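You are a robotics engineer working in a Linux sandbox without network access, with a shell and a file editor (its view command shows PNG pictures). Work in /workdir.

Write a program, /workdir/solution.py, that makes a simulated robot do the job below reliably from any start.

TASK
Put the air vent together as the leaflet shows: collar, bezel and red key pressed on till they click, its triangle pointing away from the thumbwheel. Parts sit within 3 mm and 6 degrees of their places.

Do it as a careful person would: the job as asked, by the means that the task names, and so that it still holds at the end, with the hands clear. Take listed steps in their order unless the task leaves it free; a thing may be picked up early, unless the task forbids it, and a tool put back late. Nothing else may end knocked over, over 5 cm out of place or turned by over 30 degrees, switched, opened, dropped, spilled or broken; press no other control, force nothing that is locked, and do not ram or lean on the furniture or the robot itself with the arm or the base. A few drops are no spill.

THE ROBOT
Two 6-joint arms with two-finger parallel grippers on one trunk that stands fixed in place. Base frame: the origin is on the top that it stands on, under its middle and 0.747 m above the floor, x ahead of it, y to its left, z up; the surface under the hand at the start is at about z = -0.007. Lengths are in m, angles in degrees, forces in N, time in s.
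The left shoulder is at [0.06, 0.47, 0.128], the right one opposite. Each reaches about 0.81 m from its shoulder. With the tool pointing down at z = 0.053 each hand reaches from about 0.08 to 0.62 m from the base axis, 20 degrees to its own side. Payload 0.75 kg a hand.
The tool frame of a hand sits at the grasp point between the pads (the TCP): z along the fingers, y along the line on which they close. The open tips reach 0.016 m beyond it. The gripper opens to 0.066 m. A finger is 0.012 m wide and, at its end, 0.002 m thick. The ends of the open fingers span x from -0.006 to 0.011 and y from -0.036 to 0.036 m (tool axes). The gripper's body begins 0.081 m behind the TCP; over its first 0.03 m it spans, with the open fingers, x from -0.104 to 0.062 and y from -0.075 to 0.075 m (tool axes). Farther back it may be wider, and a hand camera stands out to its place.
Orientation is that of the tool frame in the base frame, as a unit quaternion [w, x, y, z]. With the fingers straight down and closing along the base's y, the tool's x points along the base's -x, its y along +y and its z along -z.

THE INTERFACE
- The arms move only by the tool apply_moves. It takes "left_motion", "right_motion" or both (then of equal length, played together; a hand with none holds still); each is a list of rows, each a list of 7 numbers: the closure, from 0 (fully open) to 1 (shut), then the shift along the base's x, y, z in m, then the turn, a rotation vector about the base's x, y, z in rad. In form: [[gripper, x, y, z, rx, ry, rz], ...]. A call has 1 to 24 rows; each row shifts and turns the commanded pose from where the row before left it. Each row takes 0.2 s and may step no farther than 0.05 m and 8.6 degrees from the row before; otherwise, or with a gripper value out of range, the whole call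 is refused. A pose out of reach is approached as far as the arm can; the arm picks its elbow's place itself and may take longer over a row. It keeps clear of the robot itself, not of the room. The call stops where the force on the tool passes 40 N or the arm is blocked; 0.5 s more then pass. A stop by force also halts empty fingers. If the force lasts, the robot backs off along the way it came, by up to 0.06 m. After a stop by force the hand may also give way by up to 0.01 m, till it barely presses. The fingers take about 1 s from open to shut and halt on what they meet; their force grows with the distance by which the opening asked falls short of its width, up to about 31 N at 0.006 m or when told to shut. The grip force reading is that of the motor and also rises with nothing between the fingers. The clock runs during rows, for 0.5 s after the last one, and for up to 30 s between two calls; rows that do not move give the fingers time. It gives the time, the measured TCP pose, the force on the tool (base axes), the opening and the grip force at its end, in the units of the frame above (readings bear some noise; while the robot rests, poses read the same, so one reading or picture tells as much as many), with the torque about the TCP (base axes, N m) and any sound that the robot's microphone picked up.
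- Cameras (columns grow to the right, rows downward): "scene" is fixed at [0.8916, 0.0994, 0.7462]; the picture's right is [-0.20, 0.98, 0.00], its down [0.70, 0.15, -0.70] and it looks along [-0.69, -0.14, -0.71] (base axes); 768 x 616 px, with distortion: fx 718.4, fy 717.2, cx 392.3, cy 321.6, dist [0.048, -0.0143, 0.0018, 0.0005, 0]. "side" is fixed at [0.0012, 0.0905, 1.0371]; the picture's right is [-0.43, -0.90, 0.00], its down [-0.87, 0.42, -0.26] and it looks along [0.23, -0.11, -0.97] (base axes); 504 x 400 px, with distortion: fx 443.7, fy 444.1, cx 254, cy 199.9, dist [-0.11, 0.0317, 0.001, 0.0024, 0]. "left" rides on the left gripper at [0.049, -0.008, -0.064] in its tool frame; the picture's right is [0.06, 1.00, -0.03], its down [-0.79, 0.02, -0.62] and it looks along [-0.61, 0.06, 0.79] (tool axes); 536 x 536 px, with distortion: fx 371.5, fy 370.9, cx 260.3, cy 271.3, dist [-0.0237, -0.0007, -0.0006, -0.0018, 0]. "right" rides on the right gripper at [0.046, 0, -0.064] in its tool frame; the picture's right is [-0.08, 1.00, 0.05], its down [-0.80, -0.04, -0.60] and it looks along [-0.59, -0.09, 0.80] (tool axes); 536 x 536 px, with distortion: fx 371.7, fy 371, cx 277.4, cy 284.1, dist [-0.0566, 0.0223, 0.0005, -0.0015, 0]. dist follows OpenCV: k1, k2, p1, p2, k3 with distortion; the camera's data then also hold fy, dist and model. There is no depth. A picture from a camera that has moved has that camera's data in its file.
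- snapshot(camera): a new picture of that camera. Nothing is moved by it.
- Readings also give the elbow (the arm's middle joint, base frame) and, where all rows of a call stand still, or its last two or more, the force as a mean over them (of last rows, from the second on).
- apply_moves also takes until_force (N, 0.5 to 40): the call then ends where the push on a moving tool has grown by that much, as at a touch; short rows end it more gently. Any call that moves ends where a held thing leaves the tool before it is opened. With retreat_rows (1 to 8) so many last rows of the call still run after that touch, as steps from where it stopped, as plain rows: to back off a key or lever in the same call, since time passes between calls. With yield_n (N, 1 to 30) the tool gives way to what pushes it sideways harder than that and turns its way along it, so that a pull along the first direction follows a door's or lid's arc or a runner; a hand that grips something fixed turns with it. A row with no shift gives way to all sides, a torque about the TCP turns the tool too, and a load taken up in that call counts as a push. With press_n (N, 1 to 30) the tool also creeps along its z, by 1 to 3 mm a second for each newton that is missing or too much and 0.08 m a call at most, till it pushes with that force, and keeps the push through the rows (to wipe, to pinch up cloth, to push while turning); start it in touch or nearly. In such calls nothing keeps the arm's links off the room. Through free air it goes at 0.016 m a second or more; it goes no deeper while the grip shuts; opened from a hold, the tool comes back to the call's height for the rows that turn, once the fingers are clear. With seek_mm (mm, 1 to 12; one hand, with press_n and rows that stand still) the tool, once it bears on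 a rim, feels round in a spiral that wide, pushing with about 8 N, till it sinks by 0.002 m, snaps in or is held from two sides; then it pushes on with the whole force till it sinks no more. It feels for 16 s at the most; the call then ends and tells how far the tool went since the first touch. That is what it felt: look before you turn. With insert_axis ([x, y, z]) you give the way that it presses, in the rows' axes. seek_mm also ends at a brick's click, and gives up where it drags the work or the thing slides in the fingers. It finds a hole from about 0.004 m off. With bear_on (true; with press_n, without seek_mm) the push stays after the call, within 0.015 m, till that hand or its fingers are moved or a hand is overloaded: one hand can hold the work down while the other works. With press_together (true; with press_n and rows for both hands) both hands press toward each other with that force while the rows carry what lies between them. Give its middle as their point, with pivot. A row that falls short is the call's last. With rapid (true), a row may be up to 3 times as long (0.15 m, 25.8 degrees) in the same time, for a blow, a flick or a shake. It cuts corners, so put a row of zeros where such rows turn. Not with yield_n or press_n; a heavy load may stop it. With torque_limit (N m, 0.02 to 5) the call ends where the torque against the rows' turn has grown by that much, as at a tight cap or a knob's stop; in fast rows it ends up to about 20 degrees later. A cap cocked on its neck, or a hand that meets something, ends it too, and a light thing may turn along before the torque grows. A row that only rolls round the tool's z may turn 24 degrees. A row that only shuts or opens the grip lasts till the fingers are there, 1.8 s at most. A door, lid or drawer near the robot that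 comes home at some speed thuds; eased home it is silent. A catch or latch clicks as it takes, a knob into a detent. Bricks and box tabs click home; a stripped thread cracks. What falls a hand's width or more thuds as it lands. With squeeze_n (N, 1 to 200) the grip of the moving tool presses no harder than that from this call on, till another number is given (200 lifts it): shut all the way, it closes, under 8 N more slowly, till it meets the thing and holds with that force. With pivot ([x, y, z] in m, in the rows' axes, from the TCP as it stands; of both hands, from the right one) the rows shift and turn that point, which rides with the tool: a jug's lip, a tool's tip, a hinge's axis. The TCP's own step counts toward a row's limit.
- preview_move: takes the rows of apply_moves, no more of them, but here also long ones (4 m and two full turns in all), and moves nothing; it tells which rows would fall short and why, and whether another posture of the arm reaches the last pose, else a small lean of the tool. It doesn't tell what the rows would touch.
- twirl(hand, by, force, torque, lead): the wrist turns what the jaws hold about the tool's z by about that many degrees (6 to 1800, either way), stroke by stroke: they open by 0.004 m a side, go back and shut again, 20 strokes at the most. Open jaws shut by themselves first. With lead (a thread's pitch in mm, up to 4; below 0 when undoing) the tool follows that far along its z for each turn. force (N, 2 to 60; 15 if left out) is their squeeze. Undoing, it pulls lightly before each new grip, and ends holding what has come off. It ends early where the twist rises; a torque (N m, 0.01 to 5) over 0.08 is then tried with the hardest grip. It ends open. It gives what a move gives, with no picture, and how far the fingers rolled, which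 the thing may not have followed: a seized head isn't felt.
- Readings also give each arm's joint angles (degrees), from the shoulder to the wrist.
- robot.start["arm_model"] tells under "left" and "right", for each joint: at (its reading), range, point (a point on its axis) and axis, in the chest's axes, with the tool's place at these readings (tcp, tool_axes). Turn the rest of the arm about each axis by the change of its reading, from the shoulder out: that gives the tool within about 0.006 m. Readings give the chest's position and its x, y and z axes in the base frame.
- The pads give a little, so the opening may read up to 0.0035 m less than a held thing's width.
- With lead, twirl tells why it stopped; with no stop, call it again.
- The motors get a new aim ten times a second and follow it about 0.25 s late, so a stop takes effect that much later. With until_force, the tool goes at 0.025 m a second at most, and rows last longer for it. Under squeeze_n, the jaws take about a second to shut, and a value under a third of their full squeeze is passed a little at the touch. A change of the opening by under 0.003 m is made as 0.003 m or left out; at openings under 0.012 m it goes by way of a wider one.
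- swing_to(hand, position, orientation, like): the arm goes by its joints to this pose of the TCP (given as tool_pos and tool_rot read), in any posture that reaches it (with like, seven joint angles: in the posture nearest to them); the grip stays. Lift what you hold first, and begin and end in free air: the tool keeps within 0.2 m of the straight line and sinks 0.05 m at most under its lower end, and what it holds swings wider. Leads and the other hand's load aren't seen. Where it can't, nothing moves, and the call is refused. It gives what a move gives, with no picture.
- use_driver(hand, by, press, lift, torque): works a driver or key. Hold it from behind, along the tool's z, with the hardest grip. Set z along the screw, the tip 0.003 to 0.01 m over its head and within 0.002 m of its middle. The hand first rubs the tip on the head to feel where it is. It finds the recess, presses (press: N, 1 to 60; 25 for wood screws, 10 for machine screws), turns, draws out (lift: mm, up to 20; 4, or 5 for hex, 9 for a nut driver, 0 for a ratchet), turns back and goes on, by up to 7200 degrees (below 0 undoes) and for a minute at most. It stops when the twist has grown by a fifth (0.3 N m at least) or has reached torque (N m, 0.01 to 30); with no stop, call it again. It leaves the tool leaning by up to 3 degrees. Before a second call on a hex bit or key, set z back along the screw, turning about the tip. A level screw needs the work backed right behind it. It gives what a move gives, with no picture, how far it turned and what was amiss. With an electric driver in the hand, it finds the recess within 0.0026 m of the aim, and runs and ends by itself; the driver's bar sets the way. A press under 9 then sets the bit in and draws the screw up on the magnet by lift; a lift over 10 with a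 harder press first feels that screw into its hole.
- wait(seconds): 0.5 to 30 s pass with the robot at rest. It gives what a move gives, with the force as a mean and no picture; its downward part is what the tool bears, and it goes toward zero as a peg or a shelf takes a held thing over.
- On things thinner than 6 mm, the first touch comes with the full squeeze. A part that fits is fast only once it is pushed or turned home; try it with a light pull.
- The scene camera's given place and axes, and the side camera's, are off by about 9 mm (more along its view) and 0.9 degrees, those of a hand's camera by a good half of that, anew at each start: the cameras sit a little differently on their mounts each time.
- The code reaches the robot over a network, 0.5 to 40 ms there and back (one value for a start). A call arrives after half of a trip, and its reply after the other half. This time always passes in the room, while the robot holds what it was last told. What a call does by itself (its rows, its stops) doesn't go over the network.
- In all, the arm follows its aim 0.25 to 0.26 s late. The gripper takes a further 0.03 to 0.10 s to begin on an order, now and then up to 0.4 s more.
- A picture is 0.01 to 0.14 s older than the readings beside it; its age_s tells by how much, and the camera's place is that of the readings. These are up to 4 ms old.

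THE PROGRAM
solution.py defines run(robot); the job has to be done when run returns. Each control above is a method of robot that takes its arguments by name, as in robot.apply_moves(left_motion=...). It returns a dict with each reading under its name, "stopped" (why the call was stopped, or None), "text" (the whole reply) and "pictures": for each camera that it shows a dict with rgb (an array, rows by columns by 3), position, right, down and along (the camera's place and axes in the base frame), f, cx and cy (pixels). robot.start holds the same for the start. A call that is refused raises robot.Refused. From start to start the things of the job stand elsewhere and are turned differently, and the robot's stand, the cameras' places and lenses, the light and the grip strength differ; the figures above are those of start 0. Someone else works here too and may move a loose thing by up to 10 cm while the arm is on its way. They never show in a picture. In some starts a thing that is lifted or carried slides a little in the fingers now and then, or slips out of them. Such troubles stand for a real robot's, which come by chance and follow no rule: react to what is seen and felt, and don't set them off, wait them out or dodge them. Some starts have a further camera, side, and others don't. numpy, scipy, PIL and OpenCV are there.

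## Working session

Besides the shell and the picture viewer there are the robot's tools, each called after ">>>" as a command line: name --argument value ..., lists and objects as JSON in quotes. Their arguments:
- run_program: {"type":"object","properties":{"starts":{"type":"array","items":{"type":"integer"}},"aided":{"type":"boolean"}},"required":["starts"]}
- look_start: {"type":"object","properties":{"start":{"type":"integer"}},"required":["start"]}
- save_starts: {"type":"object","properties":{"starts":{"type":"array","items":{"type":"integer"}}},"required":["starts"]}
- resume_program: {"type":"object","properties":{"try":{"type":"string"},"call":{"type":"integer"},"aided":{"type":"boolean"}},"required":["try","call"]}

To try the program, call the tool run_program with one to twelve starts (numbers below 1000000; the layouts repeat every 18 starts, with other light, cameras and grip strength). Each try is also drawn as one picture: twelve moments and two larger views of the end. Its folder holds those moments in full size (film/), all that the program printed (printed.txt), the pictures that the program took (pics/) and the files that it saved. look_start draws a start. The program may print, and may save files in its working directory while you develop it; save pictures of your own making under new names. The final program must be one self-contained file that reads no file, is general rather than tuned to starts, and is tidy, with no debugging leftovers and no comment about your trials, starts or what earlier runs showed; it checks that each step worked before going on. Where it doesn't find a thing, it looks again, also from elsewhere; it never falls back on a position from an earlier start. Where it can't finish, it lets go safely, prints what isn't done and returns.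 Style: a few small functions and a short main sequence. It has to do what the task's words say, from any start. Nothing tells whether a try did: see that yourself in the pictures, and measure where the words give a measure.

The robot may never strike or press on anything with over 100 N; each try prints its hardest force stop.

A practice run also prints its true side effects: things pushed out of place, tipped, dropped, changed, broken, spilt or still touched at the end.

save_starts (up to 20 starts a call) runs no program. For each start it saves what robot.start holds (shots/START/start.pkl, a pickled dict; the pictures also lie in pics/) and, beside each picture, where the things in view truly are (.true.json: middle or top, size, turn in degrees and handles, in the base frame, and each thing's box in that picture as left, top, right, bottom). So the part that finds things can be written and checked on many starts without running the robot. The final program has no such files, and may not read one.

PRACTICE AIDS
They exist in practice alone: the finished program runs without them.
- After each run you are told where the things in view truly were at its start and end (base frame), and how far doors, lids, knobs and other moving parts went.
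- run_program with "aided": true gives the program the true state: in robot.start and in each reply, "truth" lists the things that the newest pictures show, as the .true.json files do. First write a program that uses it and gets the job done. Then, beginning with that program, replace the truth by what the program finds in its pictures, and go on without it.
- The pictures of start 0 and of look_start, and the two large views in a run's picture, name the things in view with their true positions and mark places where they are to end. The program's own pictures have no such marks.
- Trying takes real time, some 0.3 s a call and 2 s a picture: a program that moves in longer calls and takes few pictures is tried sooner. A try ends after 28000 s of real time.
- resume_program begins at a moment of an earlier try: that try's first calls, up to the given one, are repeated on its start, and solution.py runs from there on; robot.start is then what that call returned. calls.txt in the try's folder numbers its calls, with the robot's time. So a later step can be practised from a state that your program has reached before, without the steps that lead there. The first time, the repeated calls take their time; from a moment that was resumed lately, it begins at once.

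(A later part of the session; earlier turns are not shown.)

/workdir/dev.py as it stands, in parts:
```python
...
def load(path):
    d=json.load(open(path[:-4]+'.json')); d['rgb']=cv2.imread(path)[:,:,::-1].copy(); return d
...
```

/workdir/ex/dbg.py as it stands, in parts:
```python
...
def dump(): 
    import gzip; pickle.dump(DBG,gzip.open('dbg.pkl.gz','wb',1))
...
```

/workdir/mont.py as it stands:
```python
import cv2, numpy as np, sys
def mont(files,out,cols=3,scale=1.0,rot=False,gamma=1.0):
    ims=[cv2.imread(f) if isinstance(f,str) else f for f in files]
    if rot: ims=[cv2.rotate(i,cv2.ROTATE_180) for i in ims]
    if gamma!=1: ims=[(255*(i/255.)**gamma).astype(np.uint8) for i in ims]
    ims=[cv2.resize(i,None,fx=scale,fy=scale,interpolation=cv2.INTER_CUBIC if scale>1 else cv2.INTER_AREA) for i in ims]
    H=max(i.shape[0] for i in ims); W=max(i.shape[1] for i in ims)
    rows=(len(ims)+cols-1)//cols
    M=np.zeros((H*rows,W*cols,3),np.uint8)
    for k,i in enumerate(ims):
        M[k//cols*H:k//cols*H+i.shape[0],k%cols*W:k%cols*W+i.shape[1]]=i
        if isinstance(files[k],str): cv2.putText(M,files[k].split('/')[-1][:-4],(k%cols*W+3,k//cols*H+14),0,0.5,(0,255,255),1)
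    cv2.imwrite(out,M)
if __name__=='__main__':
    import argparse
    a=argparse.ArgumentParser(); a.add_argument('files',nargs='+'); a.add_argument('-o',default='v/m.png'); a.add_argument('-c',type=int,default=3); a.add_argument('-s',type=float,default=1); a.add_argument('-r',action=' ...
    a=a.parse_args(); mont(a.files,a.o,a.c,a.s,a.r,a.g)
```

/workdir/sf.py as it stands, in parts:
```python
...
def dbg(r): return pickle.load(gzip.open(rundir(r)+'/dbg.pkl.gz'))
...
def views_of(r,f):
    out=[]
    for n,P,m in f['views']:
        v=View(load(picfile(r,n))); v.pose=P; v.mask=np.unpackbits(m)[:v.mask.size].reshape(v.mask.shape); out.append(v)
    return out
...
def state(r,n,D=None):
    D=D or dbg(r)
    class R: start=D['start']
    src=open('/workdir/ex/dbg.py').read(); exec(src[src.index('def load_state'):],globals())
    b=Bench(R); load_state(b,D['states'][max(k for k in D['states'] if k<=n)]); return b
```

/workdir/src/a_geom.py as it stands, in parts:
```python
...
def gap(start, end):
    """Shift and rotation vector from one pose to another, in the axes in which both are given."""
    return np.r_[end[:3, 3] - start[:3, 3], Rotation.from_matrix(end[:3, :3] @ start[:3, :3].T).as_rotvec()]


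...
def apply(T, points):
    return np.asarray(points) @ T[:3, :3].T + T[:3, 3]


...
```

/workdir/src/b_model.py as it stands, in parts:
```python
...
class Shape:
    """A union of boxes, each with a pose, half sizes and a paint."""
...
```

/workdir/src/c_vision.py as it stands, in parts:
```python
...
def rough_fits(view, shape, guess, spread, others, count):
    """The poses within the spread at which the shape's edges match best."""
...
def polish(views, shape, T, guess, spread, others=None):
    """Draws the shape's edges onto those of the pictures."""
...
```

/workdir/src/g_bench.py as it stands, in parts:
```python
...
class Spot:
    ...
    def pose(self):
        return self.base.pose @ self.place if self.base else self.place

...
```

View /workdir/v/f.png

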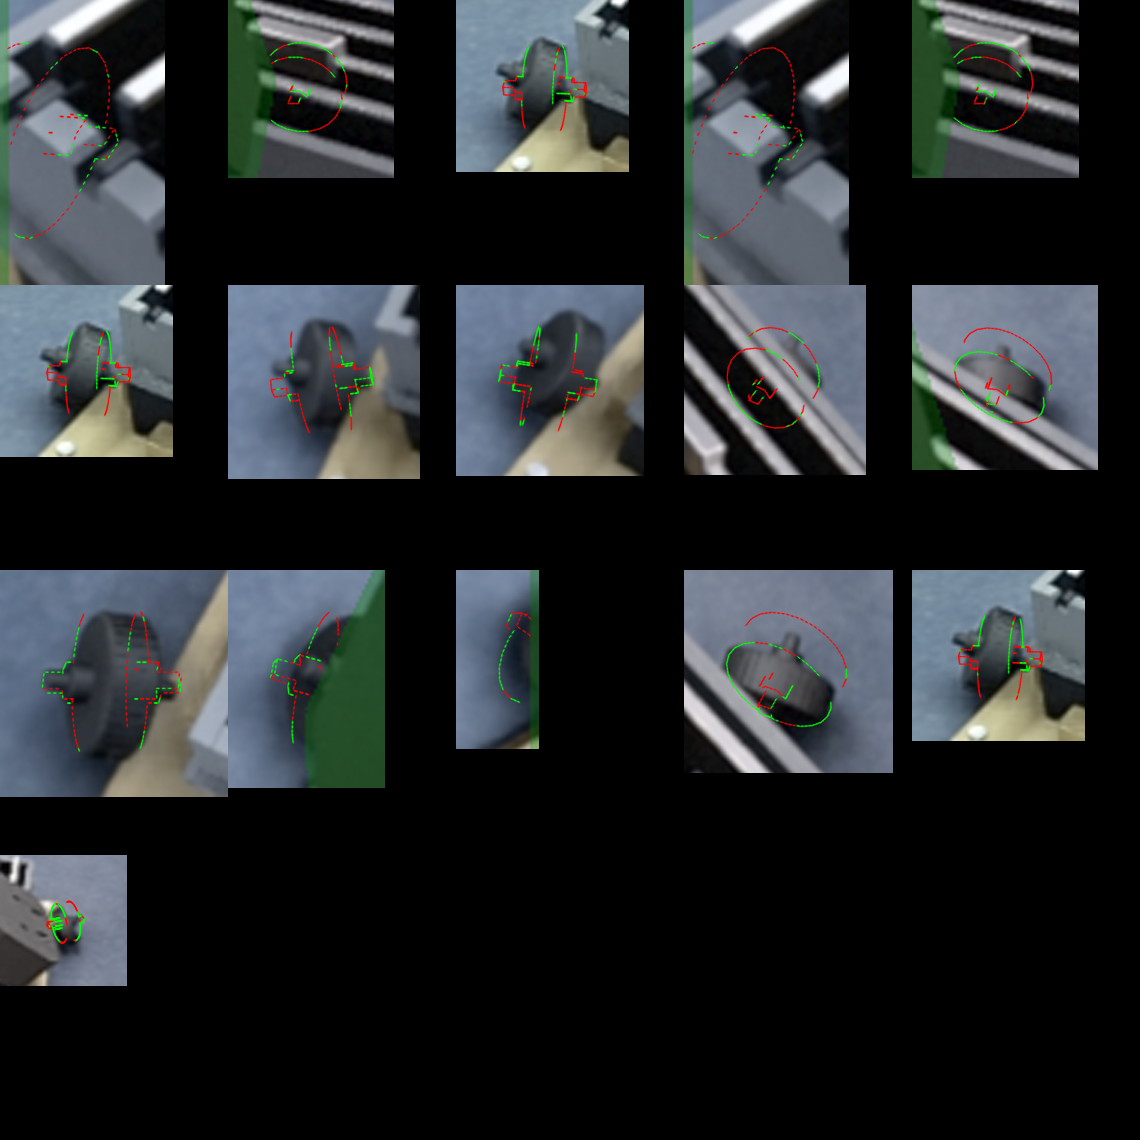

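```bash
cd /workdir && python3 sf.py 032_start350 | grep thumb | cut -c1-120; CROP=1 Z=4 C=3 python3 sf.py 032_start350 $(python3 sf.py 032_start350 | grep thumb | awk '$2>850 && $2<872 {print $1}'); cp v/f.png v/g.png; CROP=1 Z=4 C=3 python3 sf.py 031_start339 161 177; python3 -c "
from mont import mont; import cv2; mont([cv2.imread('v/g.png'),cv2.imread('v/f.png')],'v/f.png',1)"
```

```text
168 764 [764] thumbwheel 0.84 113 [-0.49  1.28  0.24  0.03  0.02 -0.22]
169 766 [766] thumbwheel 0.83 122 [ 0.31  0.01 -0.02  0.02  0.    0.11]
180 826 [826] thumbwheel 0.78 113 [ 0.71  1.85  0.06  0.01 -0.02  1.51]
181 828 [828] thumbwheel 0.87 128 [ 0.03 -0.13 -0.14  0.02  0.    0.12]
184 844 [842, 843, 844] thumbwheel 0.73 183 [ 0.14 -0.05  0.62 -1.25  1.22 -0.03]
187 858 [856, 857, 858] thumbwheel 0.45 145 [-1.44  0.44 -1.33  0.29  1.17  0.27]
191 865 [863, 864, 865] thumbwheel 0.45 243 [-3.87  3.61  3.95 -1.48 -0.02  0.28]
206 965 [963, 964, 965] thumbwheel 0.69 193 [ 0.88  0.38  0.68 -2.2  -2.03 -0.96]
209 981 [979, 980, 981] thumbwheel 0.45 160 [ 0.17  0.12 -1.2  -1.04  1.18 -0.27]
213 988 [986, 987, 988] thumbwheel 0.57 178 [-0.72 -0.08 -1.12  0.04  0.08  0.73]
```

View /workdir/v/f.png

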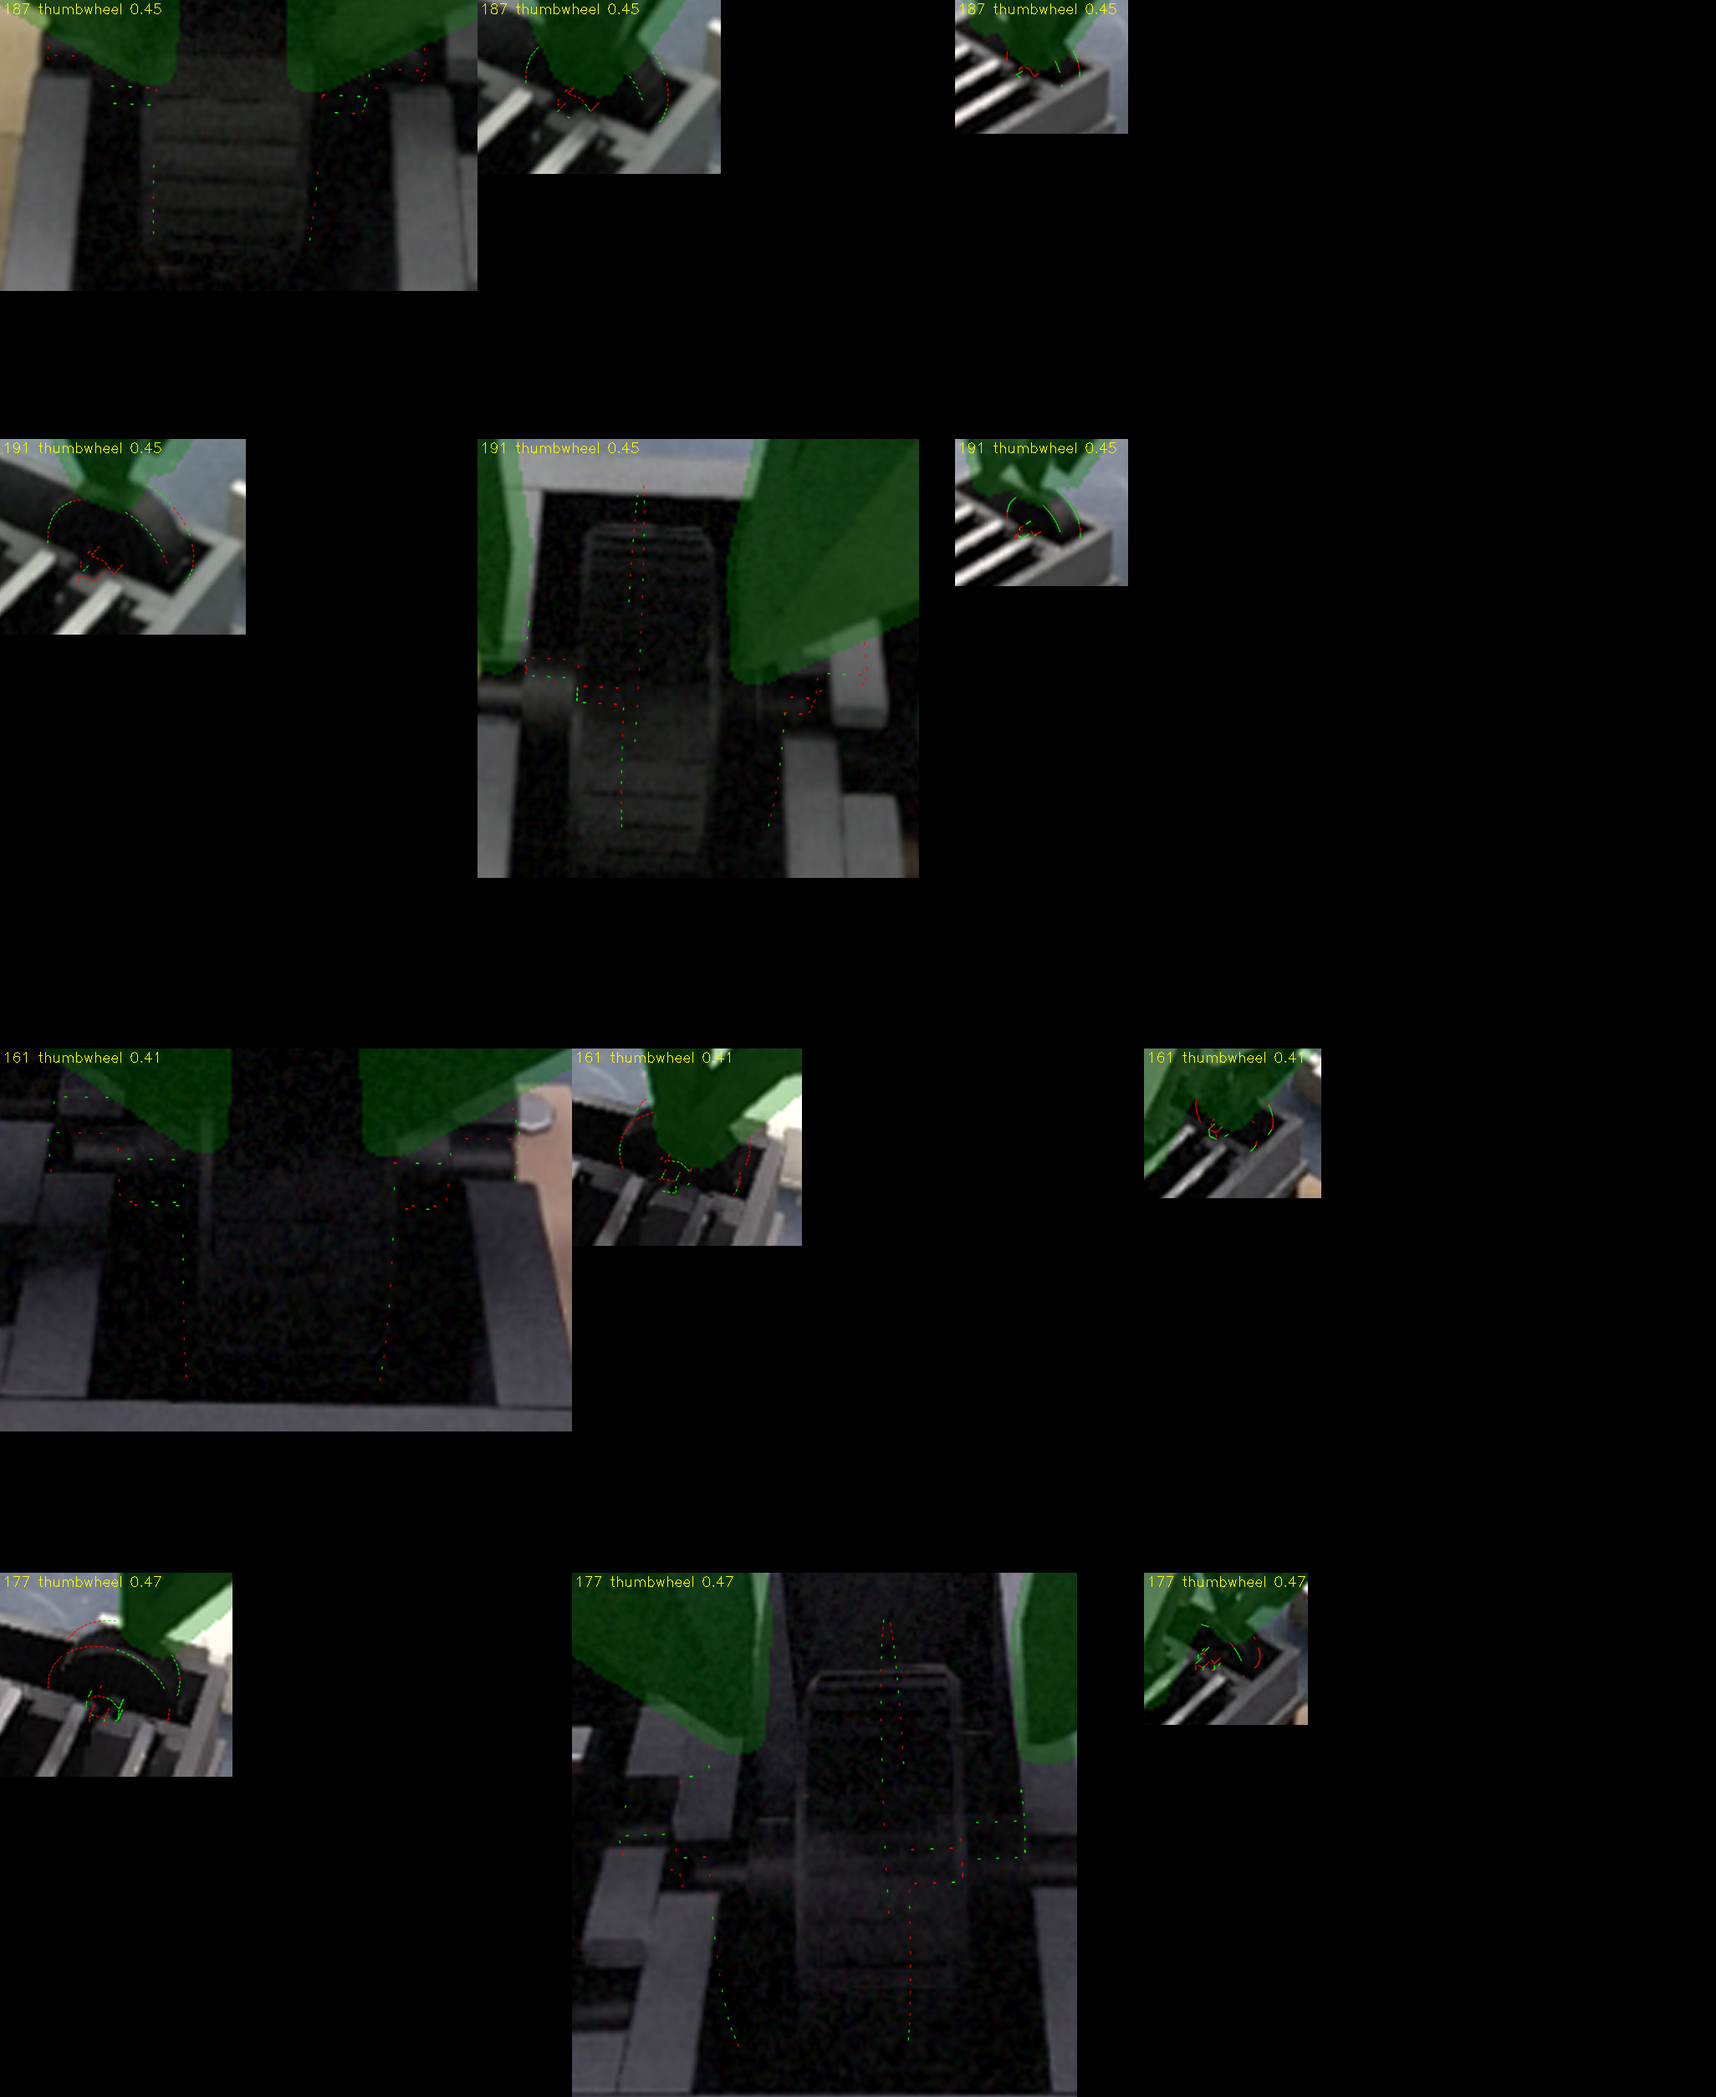

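```bash
cd /workdir && cat > t_sel.py <<'E'
# all candidates of the fits of parts at the vent, with their true errors
from sf import *
MID={'vane':-3.3,'slat':-3.3,'tabbed slat':-.3,'thumbwheel':0,'collar':18,'bezel':9.5,'key':6.5}
ALL=[]; R=sorted(glob.glob('runs/0[23]*/dbg.pkl.gz')+glob.glob('runs/01[89]*/dbg.pkl.gz')); R=[d for d in R if d[5:8] not in('020','021','023','024','030')]
for d in R[int(sys.argv[1])::2]:
    r=d.split('/')[1]; D=dbg(r); MF={m[0]:m[1] for m in D['misfit']}; b=state(r,max(D['states']),D)
    th=np.mean([t['centre'] for n in D['truth'] for t in D['truth'][n] if t['name']=='vent housing'],0)*1000
    bias=th-apply(b.housing.pose,[0,0,18*b.scale]); H=inv(b.housing.pose)
    for i,f in enumerate(D['fits']):
        if f['kind'] in MID and len(f['views'])>=2 and norm(apply(H,f['fit'][0][:3,3])[:2])<100:
            g=gap(f['guess'],f['fit'][0]); 
            if g@inv(f['spread'])@g<3 and f['kind']!='thumbwheel': continue
            mid=lambda T:apply(T,[0,0,MID[f['kind']]*b.scale]); P=mid(f['guess'])
            t=[t for n,_,_ in f['views'] for t in D['truth'].get(n,[]) if f['kind'].split()[-1] in t['name'] and 'stand' not in t['name']]
            if not t: continue
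            t=min(t,key=lambda t:norm(1000*np.array(t['centre'])-bias-P)); c=1000*np.array(t['centre'])-bias
            V=views_of(r,f); S=Shape(f['shape']); O=Shape(f['others'])
            starts=[f['guess']]+[T for v in V for T in rough_fits(v,S,f['guess'],f['spread'],O,2)]; C=[]
            for T in starts:
                x=polish(V,S,T,f['guess'],f['spread'],O); g=gap(f['guess'],x.pose)
                C.append((x.score,x.count,g@inv(f['spread'])@g,norm(mid(x.pose)-c),0 if f['kind']=='thumbwheel' else abs(np.degrees(np.arccos(x.pose[2,2]))-t['tilt'])))
            ALL.append((r,i,f['n'],f['kind'],MF.get(f['n'],'first'),np.array(C)))
pickle.dump(ALL,open(f'/tmp/sel{sys.argv[1]}.pkl','wb'))
E
time (python3 t_sel.py 0 & python3 t_sel.py 1; wait)
cat > t_sel2.py <<'E'
import pickle,numpy as np,collections
A=sum((pickle.load(open(f'/tmp/sel{k}.pkl','rb')) for k in(0,1)),[]); print(len(A))
for p in(.5,.35,.25):
  for L in(1e9,200,100,50,25):
    bad=collections.Counter(); tot=0
    for r,i,n,k,w,C in A:
        e=C[:,3]+.3*C[:,4]; j=np.argmax(C[:,0]*C[:,1]**p/(1+C[:,2]/L)); tot+=min(e[j]-e.min(),6)
        if e[j]>e.min()+2 and e.min()<4: bad[k]+=1
    print(p,L,round(tot),dict(bad))
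E
python3 t_sel2.py
```

```text
Traceback (most recent call last):
  File "/workdir/t_sel.py", line 6, in <module>
    r=d.split('/')[1]; D=dbg(r); MF={m[0]:m[1] for m in D['misfit']}; b=state(r,max(D['states']),D)
                                                        ~^^^^^^^^^^
KeyError: 'misfit'

real	0m39.073s
user	0m51.500s
sys	0m1.143s
Traceback (most recent call last):
  File "/workdir/t_sel2.py", line 2, in <module>
    A=sum((pickle.load(open(f'/tmp/sel{k}.pkl','rb')) for k in(0,1)),[]); print(len(A))
  File "/workdir/t_sel2.py", line 2, in <genexpr>
    A=sum((pickle.load(open(f'/tmp/sel{k}.pkl','rb')) for k in(0,1)),[]); print(len(A))
                       ~~~~^^^^^^^^^^^^^^^^^^^^^^^^^
FileNotFoundError: [Errno 2] No such file or directory: '/tmp/sel1.pkl'
```

```bash
cd /workdir && sed -i "s/r=d.split('\/')\[1\]; D=dbg(r); MF=/r=d.split('\/')[1]; D=dbg(r)\n    if 'misfit' not in D: continue\n    MF=/" t_sel.py && python3 t_sel.py 1 && python3 t_sel2.py
```

```text
218
0.5 1000000000.0 124 {'thumbwheel': 9, 'vane': 1, 'slat': 1}
0.5 200 114 {'vane': 1, 'slat': 1, 'thumbwheel': 6}
0.5 100 104 {'vane': 1, 'slat': 1, 'thumbwheel': 3}
0.5 50 108 {'vane': 1, 'slat': 1, 'thumbwheel': 3}
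0.5 25 124 {'vane': 1, 'bezel': 2, 'slat': 2, 'thumbwheel': 3}
0.35 1000000000.0 130 {'thumbwheel': 10, 'vane': 1, 'slat': 1}
0.35 200 121 {'thumbwheel': 7, 'vane': 1, 'slat': 1}
0.35 100 108 {'thumbwheel': 4, 'vane': 1, 'slat': 1}
0.35 50 112 {'vane': 1, 'thumbwheel': 4, 'slat': 1}
0.35 25 124 {'vane': 1, 'thumbwheel': 4, 'bezel': 2, 'slat': 2}
0.25 1000000000.0 125 {'thumbwheel': 9, 'vane': 1, 'slat': 1}
0.25 200 113 {'thumbwheel': 5, 'vane': 1, 'slat': 1}
0.25 100 109 {'thumbwheel': 5, 'vane': 1, 'slat': 1}
0.25 50 109 {'thumbwheel': 3, 'slat': 1}
0.25 25 120 {'vane': 1, 'thumbwheel': 3, 'bezel': 2, 'slat': 2}
```

```bash
cd /workdir && ls && wc -l src/* && cat mk.sh && cat src/c_vision*
```

```text
__pycache__
bias.py
bundle.py
ctl.py
data
dev.py
ed.py
endv.py
ev.py
ex
gs.py
heard.py
hl.py
kp.py
ky.py
lg.py
mf.py
mk.sh
mont.py
old
pics
pl.py
res.py
runs
sf.py
shots
sl.py
sl2.py
solution.py
src
start0
t.py
t2.py
t3.py
t_all.py
t_bare.py
t_cal.py
t_empty.py
t_err.py
t_find.py
t_h.py
t_leaf.py
t_leaf2.py
t_loc.py
t_mount.py
t_own.py
t_plan.py
t_pri.py
t_pri2.py
t_pv.py
t_sel.py
t_sel2.py
t_seq.py
t_sight.py
t_slide.py
tr.py
tt.py
v
   73 src/a_geom.py
  101 src/b_model.py
   43 src/b_parts.py
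  187 src/c_vision.py
   43 src/d_kin.py
   47 src/e_fingers.py
  119 src/f_arm.py
  163 src/g_bench.py
  169 src/h_find.py
  132 src/i_work.py
  210 src/j_handle.py
  122 src/k_main.py
 1409 total
#!/bin/bash
# usage: mk.sh tail.py  -> solution.py
cd /workdir; cat src/[a-y]_*.py "$@" > solution.py; python3 -m py_compile solution.py && wc -l solution.py

# ---------------------------------------------------------------- fitting shapes to pictures

TO_FEATURES = np.array([[0.5, 0.7], [0.5, -0.7]], np.float32)  # log (red, blue) to brightness and warmth


class View:
    """A picture freed of distortion, with its camera's pose and a mask of the pixels that can be used."""

    def __init__(self, picture):
        self.focal = np.array([picture["f"], picture.get("fy", picture["f"])])
        self.centre = np.array([picture["cx"], picture["cy"]])
        K = np.array([[self.focal[0], 0, self.centre[0]], [0, self.focal[1], self.centre[1]], [0, 0, 1]])
        lens, rgb = np.array(picture.get("dist", np.zeros(5)), float), np.ascontiguousarray(picture["rgb"], np.uint8)
        filled = cv2.undistort(np.full(rgb.shape[:2], 255, np.uint8), K, lens) // 255
        self.mask = cv2.erode(filled, np.ones((7, 7)), borderValue=0)
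        self.pose = pose(1000 * np.array(picture["position"]))
        axes = np.column_stack([picture[k] for k in ("right", "down", "along")])
        self.pose[:3, :3] = Rotation.from_matrix(axes).as_matrix()
        self.red_blue = cv2.GaussianBlur(np.float32(cv2.undistort(rgb, K, lens)[..., ::2]), (0, 0), 0.7)
        self.step = 2 if self.pose[2, 3] < 500 else 1
        self._slopes, self._maps = None, {}

    def project(self, points):
        """Pixels of points given in the camera's frame."""
        return points[..., :2] / np.maximum(points[..., 2:], 1) * self.focal + self.centre

    def on_level(self, pixel, height):
        ray = self.pose[:3, :3] @ np.r_[(pixel - self.centre) / self.focal, 1]
        return self.pose[:3, 3] + ray * (height - self.pose[2, 3]) / min(ray[2], -1e-3)

    def usable(self, pixels):
        return read(self.mask, pixels[None], cv2.INTER_NEAREST)[0] > 0

    def edge_map(self, way, hue):
        """From 0 to 100, where an edge faces in one of 16 directions with one of 4 kinds of contrast."""
        if self._slopes is None:
            features = np.log(self.red_blue + 15) @ TO_FEATURES
            features = cv2.GaussianBlur(features, (0, 0), 0.5 * self.step)[::self.step, ::self.step]
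            mask = self.mask[::self.step, ::self.step, None]
            self._slopes = [cv2.Sobel(features, -1, 1 - k, k) / 8 * mask for k in (0, 1)]
        if (way, hue) not in self._maps:
            gx, gy = (s @ np.float32([np.cos(hue * np.pi / 4), np.sin(hue * np.pi / 4)]) for s in self._slopes)
            c, s = np.float32([np.cos(way * np.pi / 8), np.sin(way * np.pi / 8)])
            strength = np.uint8(np.clip((c * gx + s * gy - 1.5 * np.abs(c * gy - s * gx) - 0.01) / 0.06, 0, 1) * 50.5)
            self._maps[way, hue] = cv2.dilate(strength, np.ones((3, 3))) + strength
        return self._maps[way, hue]


def read(image, pixels, how=cv2.INTER_LINEAR):
    return cv2.remap(image, np.float32(pixels[..., 0]), np.float32(pixels[..., 1]), how)


def outline(view, shape, T, others=None, most=900, whole=False):
    """The shape's edge points that should show when it stands at T, with normals, contrasts and weights."""
    to_camera = inv(view.pose) @ T
    points, along, weights = shape.edges()
    pixels = view.project(apply(to_camera, points))
    keep = np.random.default_rng(0).permutation(np.flatnonzero(view.usable(pixels) | whole))[:2 * most]
    points, pixels, weights = points[keep], pixels[keep], weights[keep]
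    run = view.project(apply(to_camera, points + along[keep])) - pixels
    normals = unit(run)[:, ::-1] * [1, -1]
    scene = shape + others.at(inv(T)) if others else shape
    eye, depth = inv(to_camera)[:3, 3], apply(to_camera, points)[:, 2:]
    aside = np.c_[normals / view.focal * depth, 0 * depth] @ to_camera[:3, :3] * 1.2
    contrast = sum(side * scene.cast(eye, points + side * aside - eye, T[2, :3])[1] for side in (1, -1)) @ TO_FEATURES
    keep = (scene.cast(eye, points - eye, T[2, :3], 0.1)[0] > 1) & (norm(contrast, axis=1) > 0.25)
    keep &= norm(run, axis=1) * depth[:, 0] / view.focal[0] > 0.35
    return points[keep], normals[keep], unit(contrast[keep]), weights[keep]


def motion(view, T, points):
    """Pixels of a shape's points, and how they move with a shift and a turn of the shape: points by 2 by 6."""
    arms = points @ T[:3, :3].T
    p = apply(inv(view.pose), arms + T[:3, 3])
    by_shift = (np.eye(2, 3) - (p[:, :2] / p[:, 2:])[..., None] * [0, 0, 1]) * (view.focal / p[:, 2:])[..., None]
    by_shift = by_shift @ view.pose[:3, :3].T
    return view.project(p), np.concatenate([by_shift, np.cross(arms[:, None], by_shift)], axis=2)


def nearest_edges(view, pixels, normals, contrasts, width):
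    """For each expected edge, the offset along its normal of the likeliest real one, and its clearness (0 to 1)."""
    offsets = np.arange(-int(2 * width) - 3, int(2 * width) + 4)
    line, side = pixels[:, None] + offsets[:, None] * normals[:, None], normals[:, None, ::-1] * [1.5, -1.5]
    profile = sum(read(view.red_blue, line + k * side) for k in (-1, 0, 1)) / 3
    slope = np.gradient(profile, axis=1) / (profile.mean(1, keepdims=True) + 15)
    slope = (slope @ TO_FEATURES * contrasts[:, None]).sum(2)
    left, mid, right = slope[:, :-2], slope[:, 1:-1], slope[:, 2:]
    peaks = (mid >= left) & (mid > right) & (mid > 0.012) & (read(view.mask, line[:, 1:-1], cv2.INTER_NEAREST) > 0)
    clear = peaks * mid / (np.abs(mid) + 0.03)
    where = offsets[1:-1] + np.clip((right - left) / (4 * mid - 2 * left - 2 * right + 1e-9), -.5, .5)
    best = np.arange(len(pixels)), (clear * np.exp(-0.5 * (where / width) ** 2)).argmax(1)
    return where[best], clear[best]


def shift_scores(view, pixels, normals, contrasts, reach):
    """How well the edges match for each shift of up to reach (columns, rows) cells of the edge maps."""
    hues = np.round(np.arctan2(contrasts[:, 1], contrasts[:, 0]) * 4 / np.pi).astype(int) % 8
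    ways = (np.round(np.arctan2(normals[:, 1], normals[:, 0]) * 8 / np.pi).astype(int) + 8 * (hues // 4)) % 16
    total = np.zeros((2 * reach[1] + 1, 2 * reach[0] + 1), np.uint16)
    corners = (np.round(pixels / view.step).astype(int) - reach).tolist()
    for (x, y), way, hue in zip(corners, ways.tolist(), (hues % 4).tolist()):
        patch = view.edge_map(way, hue)[max(y, 0):max(y + len(total), 0), max(x, 0):max(x + len(total[0]), 0)]
        top, left = max(-y, 0), max(-x, 0)
        total[top:top + patch.shape[0], left:left + patch.shape[1]] += patch
    return total / (100 * max(len(pixels), 1))


def doubt(shift, turn, axes=np.eye(4), lever=(0, 0, 0)):
    """The covariance of a pose from its likely errors along and about these axes (mm, degrees)."""
    root = np.kron(np.eye(2), axes[:3, :3]) * np.r_[np.ones(3) * shift, np.radians(np.ones(3) * turn)]
    root[:3] += np.cross(root[3:].T, lever).T
    return root @ root.T


def rough_fits(view, shape, guess, spread, others, count):
    """The poses within the spread at which the shape's edges match best."""
    points, normals, contrasts, _ = outline(view, shape, guess, others, 250)
    if len(points) < 12:
        return []
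    pixels, J = motion(view, guess, points)
    root = np.linalg.cholesky(spread)
    _, sizes, modes = np.linalg.svd(((J - J.mean(0)) @ root).reshape(-1, 6) / len(points) ** .5, full_matrices=False)
    cell = max(1.5 * view.step, np.prod(sizes[:3] + 1) ** (1 / 3) / 1.5)
    grid = np.array(list(itertools.product(*[np.arange(-int(3 * s / cell), int(3 * s / cell) + 1) * cell / s
                                             for s in sizes])))
    reach = np.minimum(3 * norm(J.mean(0) @ root, axis=1) / view.step + 1, 70).astype(int)
    tries = []
    for amounts in grid[np.argsort(norm(grid, axis=1))[:min((norm(grid, axis=1) < 3).sum(), 300)]]:
        bent = motion(view, moved(guess, root @ modes.T @ amounts), points)[0]
        bent += pixels.mean(0) - bent.mean(0)
        _, score, _, peak = cv2.minMaxLoc(shift_scores(view, bent, normals, contrasts, reach))
        tries.append((score, bent + (peak - reach) * view.step))
    poses = []
    for _, wanted in sorted(tries, key=lambda t: -t[0])[:count]:
        T = guess
        for _ in range(3):
            pixels, J = motion(view, T, points)
            J, miss = J.reshape(-1, 6) / 8, (wanted - pixels).ravel() / 8
            T = moved(T, np.linalg.solve(J.T @ J + inv(spread), J.T @ miss + inv(spread) @ gap(T, guess)))
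        poses.append(T)
    return poses


Fit = collections.namedtuple("Fit", "pose score count")  # score: the share of the edge points that were found


def polish(views, shape, T, guess, spread, others=None):
    """Draws the shape's edges onto those of the pictures."""
    prior = inv(spread)
    for widths in ((3, 3, 2, 2), (1.5, 1.5, 1.2, 1.2)):
        outlines = [(view, *outline(view, shape, T, others)) for view in views]
        outlines = [o for o in outlines if len(o[1]) > 10]
        if not outlines:
            return Fit(guess, 0.0, 0)
        for width in widths:
            A, b, found, count = prior.copy(), prior @ gap(T, guess), 0, 0
            for view, points, normals, contrasts, weights in outlines:
                pixels, J = motion(view, T, points)
                miss, clear = nearest_edges(view, pixels, normals, contrasts, width)
                J = (J * normals[..., None]).sum(1)
                weighted = J.T * weights * clear / (1 + (miss / width) ** 2) ** 2 / 3
                A, b, count = A + weighted @ J, b + weighted @ miss, count + weights.sum()
                found += weights @ (np.minimum(2 * clear, 1) * np.exp(-0.5 * (miss / (0.4 + 0.5 * view.step)) ** 2))
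            T = moved(T, np.linalg.solve(A, b))
    return Fit(T, found / count, count)


def fit(views, shape, guess, spread, others=None, count=2):
    """Finds a shape near a guess. Others is what else stands in the pictures, in the base frame."""
    starts = [guess] + [T for view in views for T in rough_fits(view, shape, guess, spread, others, count)]
    return max((polish(views, shape, T, guess, spread, others) for T in starts), key=lambda f: f.score * f.count ** 0.5)


def sweep(view, shape, height, yaws, cell=130):
    """Tries a shape all over a picture, standing at this height. Gives the likeliest poses with rough scores."""
    found, reach = [], np.full(2, cell // 2 // view.step + 1)
    for pixel in itertools.product(*(np.arange(cell / 2, n - 20, cell) for n in view.mask.shape[::-1])):
        spot = view.on_level(pixel, height)
        if not (-100 < spot[0] < 750 and abs(spot[1]) < 650):
            continue
        for yaw in yaws:
            points, normals, contrasts, _ = outline(view, shape, pose(spot, yaw), most=120, whole=True)
            pixels = view.project(apply(inv(view.pose) @ pose(spot, yaw), points))
            _, score, _, peak = cv2.minMaxLoc(shift_scores(view, pixels, normals, contrasts, reach))
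            found.append((score, view, pose(view.on_level(pixel + (peak - reach) * view.step, height), yaw)))
    return sorted(found, key=lambda f: -f[0])[:4]
```

```bash
cd /workdir && cat src/a_geom* src/b_model* src/b_parts*
```

```text
"""Puts the air vent together: vanes, collar, slats, thumbwheel, bezel, red key.

Every thing is a model made of boxes whose edges are fitted to the pictures. The hands are steered by what their own
cameras see, since the arms' readings are too rough for the fits. Lengths are in mm, poses are 4 x 4 matrices.
"""
import collections
import itertools
import re

import cv2
import numpy as np
from numpy.linalg import inv, norm
from scipy.optimize import least_squares
from scipy.spatial.transform import Rotation


# ---------------------------------------------------------------- poses

def pose(at=(0, 0, 0), yaw=0.0, pitch=0.0, roll=0.0):
    T = np.eye(4)
    T[:3, :3] = Rotation.from_euler("ZYX", [yaw, pitch, roll], degrees=True).as_matrix()
    T[:3, 3] = at
    return T


def from_step(step):
    """The pose for a shift and a rotation vector (rad)."""
    T = np.eye(4)
    T[:3, :3] = Rotation.from_rotvec(step[3:]).as_matrix()
    T[:3, 3] = step[:3]
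    return T


def to_step(T):
    return np.r_[T[:3, 3], Rotation.from_matrix(T[:3, :3]).as_rotvec()]


def gap(start, end):
    """Shift and rotation vector from one pose to another, in the axes in which both are given."""
    return np.r_[end[:3, 3] - start[:3, 3], Rotation.from_matrix(end[:3, :3] @ start[:3, :3].T).as_rotvec()]


def moved(T, step):
    out = from_step(np.r_[0, 0, 0, step[3:]]) @ T
    out[:3, 3] = T[:3, 3] + step[:3]
    return out


def raised(T, by):
    return pose((0, 0, by)) @ T


def stretched(T, by):
    return pose(T[:3, 3] * (by - 1)) @ T


def apart(one, other):
    """The distance and the angle (degrees) between two poses."""
    step = gap(one, other)
    return norm(step[:3]), np.degrees(norm(step[3:]))


def apply(T, points):
    return np.asarray(points) @ T[:3, :3].T + T[:3, 3]


def yaw_of(T):
    return np.degrees(np.arctan2(T[1, 0], T[0, 0]))


def unit(v):
    return v / (norm(v, axis=-1, keepdims=True) + 1e-9)


# ---------------------------------------------------------------- shapes

# Rough (red, blue) values of a material's top faces and of its side faces.
PAINTS = {"table": ((60, 120), (60, 120)), "wood": ((200, 125), (120, 60)), "black": ((48, 55), (9, 9)),
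          "grey": ((125, 140), (48, 55)), "chrome": ((180, 190), (70, 85)), "white": ((235, 235), (140, 135)),
          "shaded": ((165, 160), (140, 135)), "red": ((220, 45), (150, 20))}
SHADES = np.log(np.array(list(PAINTS.values()), float) + 15)


class Shape:
    """A union of boxes, each with a pose, half sizes and a paint."""

    def __init__(self, boxes=()):
        self.boxes = list(boxes)
        self.poses = np.array([b[0] for b in self.boxes], np.float32).reshape(-1, 4, 4)
        self.halves = np.array([b[1] for b in self.boxes], np.float32).reshape(-1, 3)
        self.paints = np.array([list(PAINTS).index(b[2]) for b in self.boxes], int)
        self._edges = None

    def __add__(self, other):
        return Shape(self.boxes + other.boxes)

    def at(self, T):
        return Shape((T @ B, half, paint) for B, half, paint in self.boxes)

    def scaled(self, by):
        return Shape((stretched(B, by), half * by, paint) for B, half, paint in self.boxes)

    def local(self, points):
        """The points in every box's own axes: boxes by points by 3."""
        return (np.float32(points)[None] - self.poses[:, None, :3, 3]) @ self.poses[:, :3, :3]

    def distance(self, points):
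        return norm(np.maximum(np.abs(self.local(points)) - self.halves[:, None], 0), axis=2).min(0)

    def paint_at(self, points):
        inside = (np.abs(self.local(points)) < self.halves[:, None]).all(2)
        return np.where(inside.any(0), self.paints[inside.argmax(0)], 0)

    def edges(self):
        """Points on the creases and paint borders, their directions, and weights that are low where shadows lie."""
        if self._edges is None:
            spacing = np.clip(self.halves.max() / 15, 1.5, 3.5)
            found = []
            for B, half, _ in self.boxes:
                for k, a, b in itertools.product(range(3), (-1, 1), (-1, 1)):
                    (along, u, v), size = np.roll(B[:3, :3].T, -k, 0), np.roll(half, -k)
                    n = int(round(2 * size[0] / spacing))
                    middle = B[:3, 3] + a * size[1] * u + b * size[2] * v
                    found += [(middle + size[0] * ((2 * i + 1) / n - 1) * along, along, u, v) for i in range(n)]
            points, along, u, v = np.array(found).transpose(1, 0, 2)
            around = np.sort([self.paint_at(points + a * u + b * v) for a in (-.3, .3) for b in (-.3, .3)], axis=0)
            solid = (around > 0).sum(0)
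            keep = (solid % 2 == 1) | ((solid == 2) & (around[2] != around[3]))
            shaded = (solid == 3) | (points[:, 2] < points[:, 2].min() + 0.1)
            self._edges = points[keep], along[keep], np.where(shaded, 0.25, 1)[keep]
        return self._edges

    def cast(self, eye, rays, up, shrink=0.0):
        """How far along each ray it meets the shape, and the shade there (the table's where it misses)."""
        start = self.local([eye])
        slope = 1 / (np.float32(rays)[None] @ self.poses[:, :3, :3] + np.float32(1e-9))
        middle, reach = -start * slope, np.abs(slope) * (self.halves[:, None] - shrink)
        near, far = middle - reach, middle + reach
        enter = np.maximum(np.maximum(near[..., 0], near[..., 1]), near[..., 2])
        enter[(enter > np.minimum(np.minimum(far[..., 0], far[..., 1]), far[..., 2])) | (enter < 0)] = np.inf
        hit, each = enter.argmin(0), np.arange(len(rays))
        upright = np.abs(self.poses[hit, :3, near[hit, each].argmax(1)] @ up) < 0.5
        return enter[hit, each], SHADES[np.where(enter[hit, each] < np.inf, self.paints[hit], 0), upright.astype(int)]


def box(xs, ys, zs, paint):
    """A box from three ranges; a single number stands for minus to plus that much."""
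    spans = np.array([(-s, s) if np.isscalar(s) else sorted(s) for s in (xs, ys, zs)], float)
    return Shape([(pose(spans.mean(1)), (spans[:, 1] - spans[:, 0]) / 2, paint)])


def union(shapes):
    return Shape(b for shape in shapes for b in shape.boxes)


def twice(shape):
    return shape + shape.at(pose(yaw=180))


def frame(outer, inner, zs, paint):
    return twice(box(outer[0], (inner[1], outer[1]), zs, paint) + box((inner[0], outer[0]), inner[1], zs, paint))


def comb(half, ys, zs, notches, paint):
    """A wall along x with notches in its top."""
    ends = [-half] + [x + side * 3.4 for x in notches for side in (-1, 1)] + [half]
    teeth = [box(ends[i:i + 2], ys, (zs[1] - 6, zs[1]), paint) for i in range(0, len(ends), 2)]
    return union(teeth) + box(half, ys, (zs[0], zs[1] - 6), paint)


def drum(half, radius, sides, paint):
    """A cylinder along x."""
    plank = box(half, radius * np.tan(np.pi / sides), radius, paint)
    return union(plank.at(pose(roll=360 * i / sides)) for i in range(sides // 2))

# ---------------------------------------------------------------- the things, at their nominal size

ACROSS = pose(yaw=90)
VANE_SLOTS, SLAT_SLOTS = (-69, -43, -17, 9, 35), (-27, -9, 9, 27)
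VANE_RACK, SLAT_RACK = (-64, -32, 0, 32, 64), (-45, -15, 15, 45)
PIN_DEPTH = 3.3  # of a pin's axis under the top of the wall that bears it


def stand(half, length, notches):
    return (twice(comb(length, (half - 5, half), (0, 28), notches, "white"))
            + box(length, half - 5, (0, 3.3), "shaded")).at(ACROSS)


SKIRT = frame((92.8, 43.8), (90, 41), (0, 7.6), "grey")
SLAT = (box(66, 2, (8.7, 10.7), "chrome") + box(66, 1.5, (-17.3, 8.7), "black") + twice(box((66, 72), 2, 2, "black")))
SHAPES = {
    "housing": union(comb(90, (36 * s, 41 * s), (0, 36), VANE_SLOTS, "black") for s in (-1, 1))
    + box((-90, -85), 36, (0, 36), "black") + box((51, 90), 36, (0, 36), "black") + box(118, 66, (-8, 0), "wood")
    + twice(union(box(xs, ys, (0, 15), "wood")
                  for xs, ys in (((90, 102.6), 24.8), ((42, 78), (41, 53.6)), ((-42, -78), (41, 53.6))))),
    "vane stand": stand(41, 80, VANE_RACK),
    "slat stand": stand(73, 61, SLAT_RACK),
    "vane": box(35, 1.6, (-17.3, 10.7), "grey") + twice(box((35, 40), 2, 2, "grey")),
    "slat": SLAT,
    "tabbed slat": box(14.4, 4, (5, 16.7), "chrome") + SLAT,
    "collar": twice(box(90, (36, 41), (5, 36), "grey")) + SKIRT
    + union(comb(36, (-x - 5, -x), (5, 36), notches, "grey").at(ACROSS)
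            for x, notches in ((-90, SLAT_SLOTS), (51, SLAT_SLOTS), (56, (-14,)), (85, (-14,)))),
    "thumbwheel": drum(6, 17, 24, "black") + drum(11, 4.5, 8, "black") + box(16, 2, 2, "black"),
    "bezel": frame((90, 41), (85, 36), (5, 14), "chrome") + frame((92.8, 43.8), (90, 41), (0, 7.6), "chrome")
    + box((51, 61), 36, (5, 14), "chrome") + box((61, 85), (5.6, 36), (5, 14), "chrome")
    + box((64.2, 81.8), (14.7, 29.3), (14, 19), "black"),
    "key": union(box(6.5, (3, 4.6), (12.4, 13), "white").at(pose((0, -1.5, 0), yaw)) for yaw in (60, 180, 300))
    + box(12, 10.5, (5, 12.9), "red") + frame((12, 10.5), (9, 7.5), (0, 5), "red"),
    "leaflet": box(210, (0, 3), (0, 303), "white").at(pose(roll=-30)),
}
BLADES = ("vane", "slat", "tabbed slat")
ONE_WAY = ("housing", "collar", "bezel", "key")  # the others are alike from both ends
# The leaflet's steps: each part with its seat on the housing.
STEPS = ([("vane", pose((x, 0, 32.7), 90)) for x in VANE_SLOTS] + [("collar", pose((0, 0, 31)))]
         + [("tabbed slat" if y == -9 else "slat", pose((-17, y, 63.7))) for y in (-9, -27, 9, 27)]
         + [("thumbwheel", pose((73, -14, 63.7))), ("bezel", pose((0, 0, 62.2))), ("key", pose((73, 22, 76.3)))])
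```

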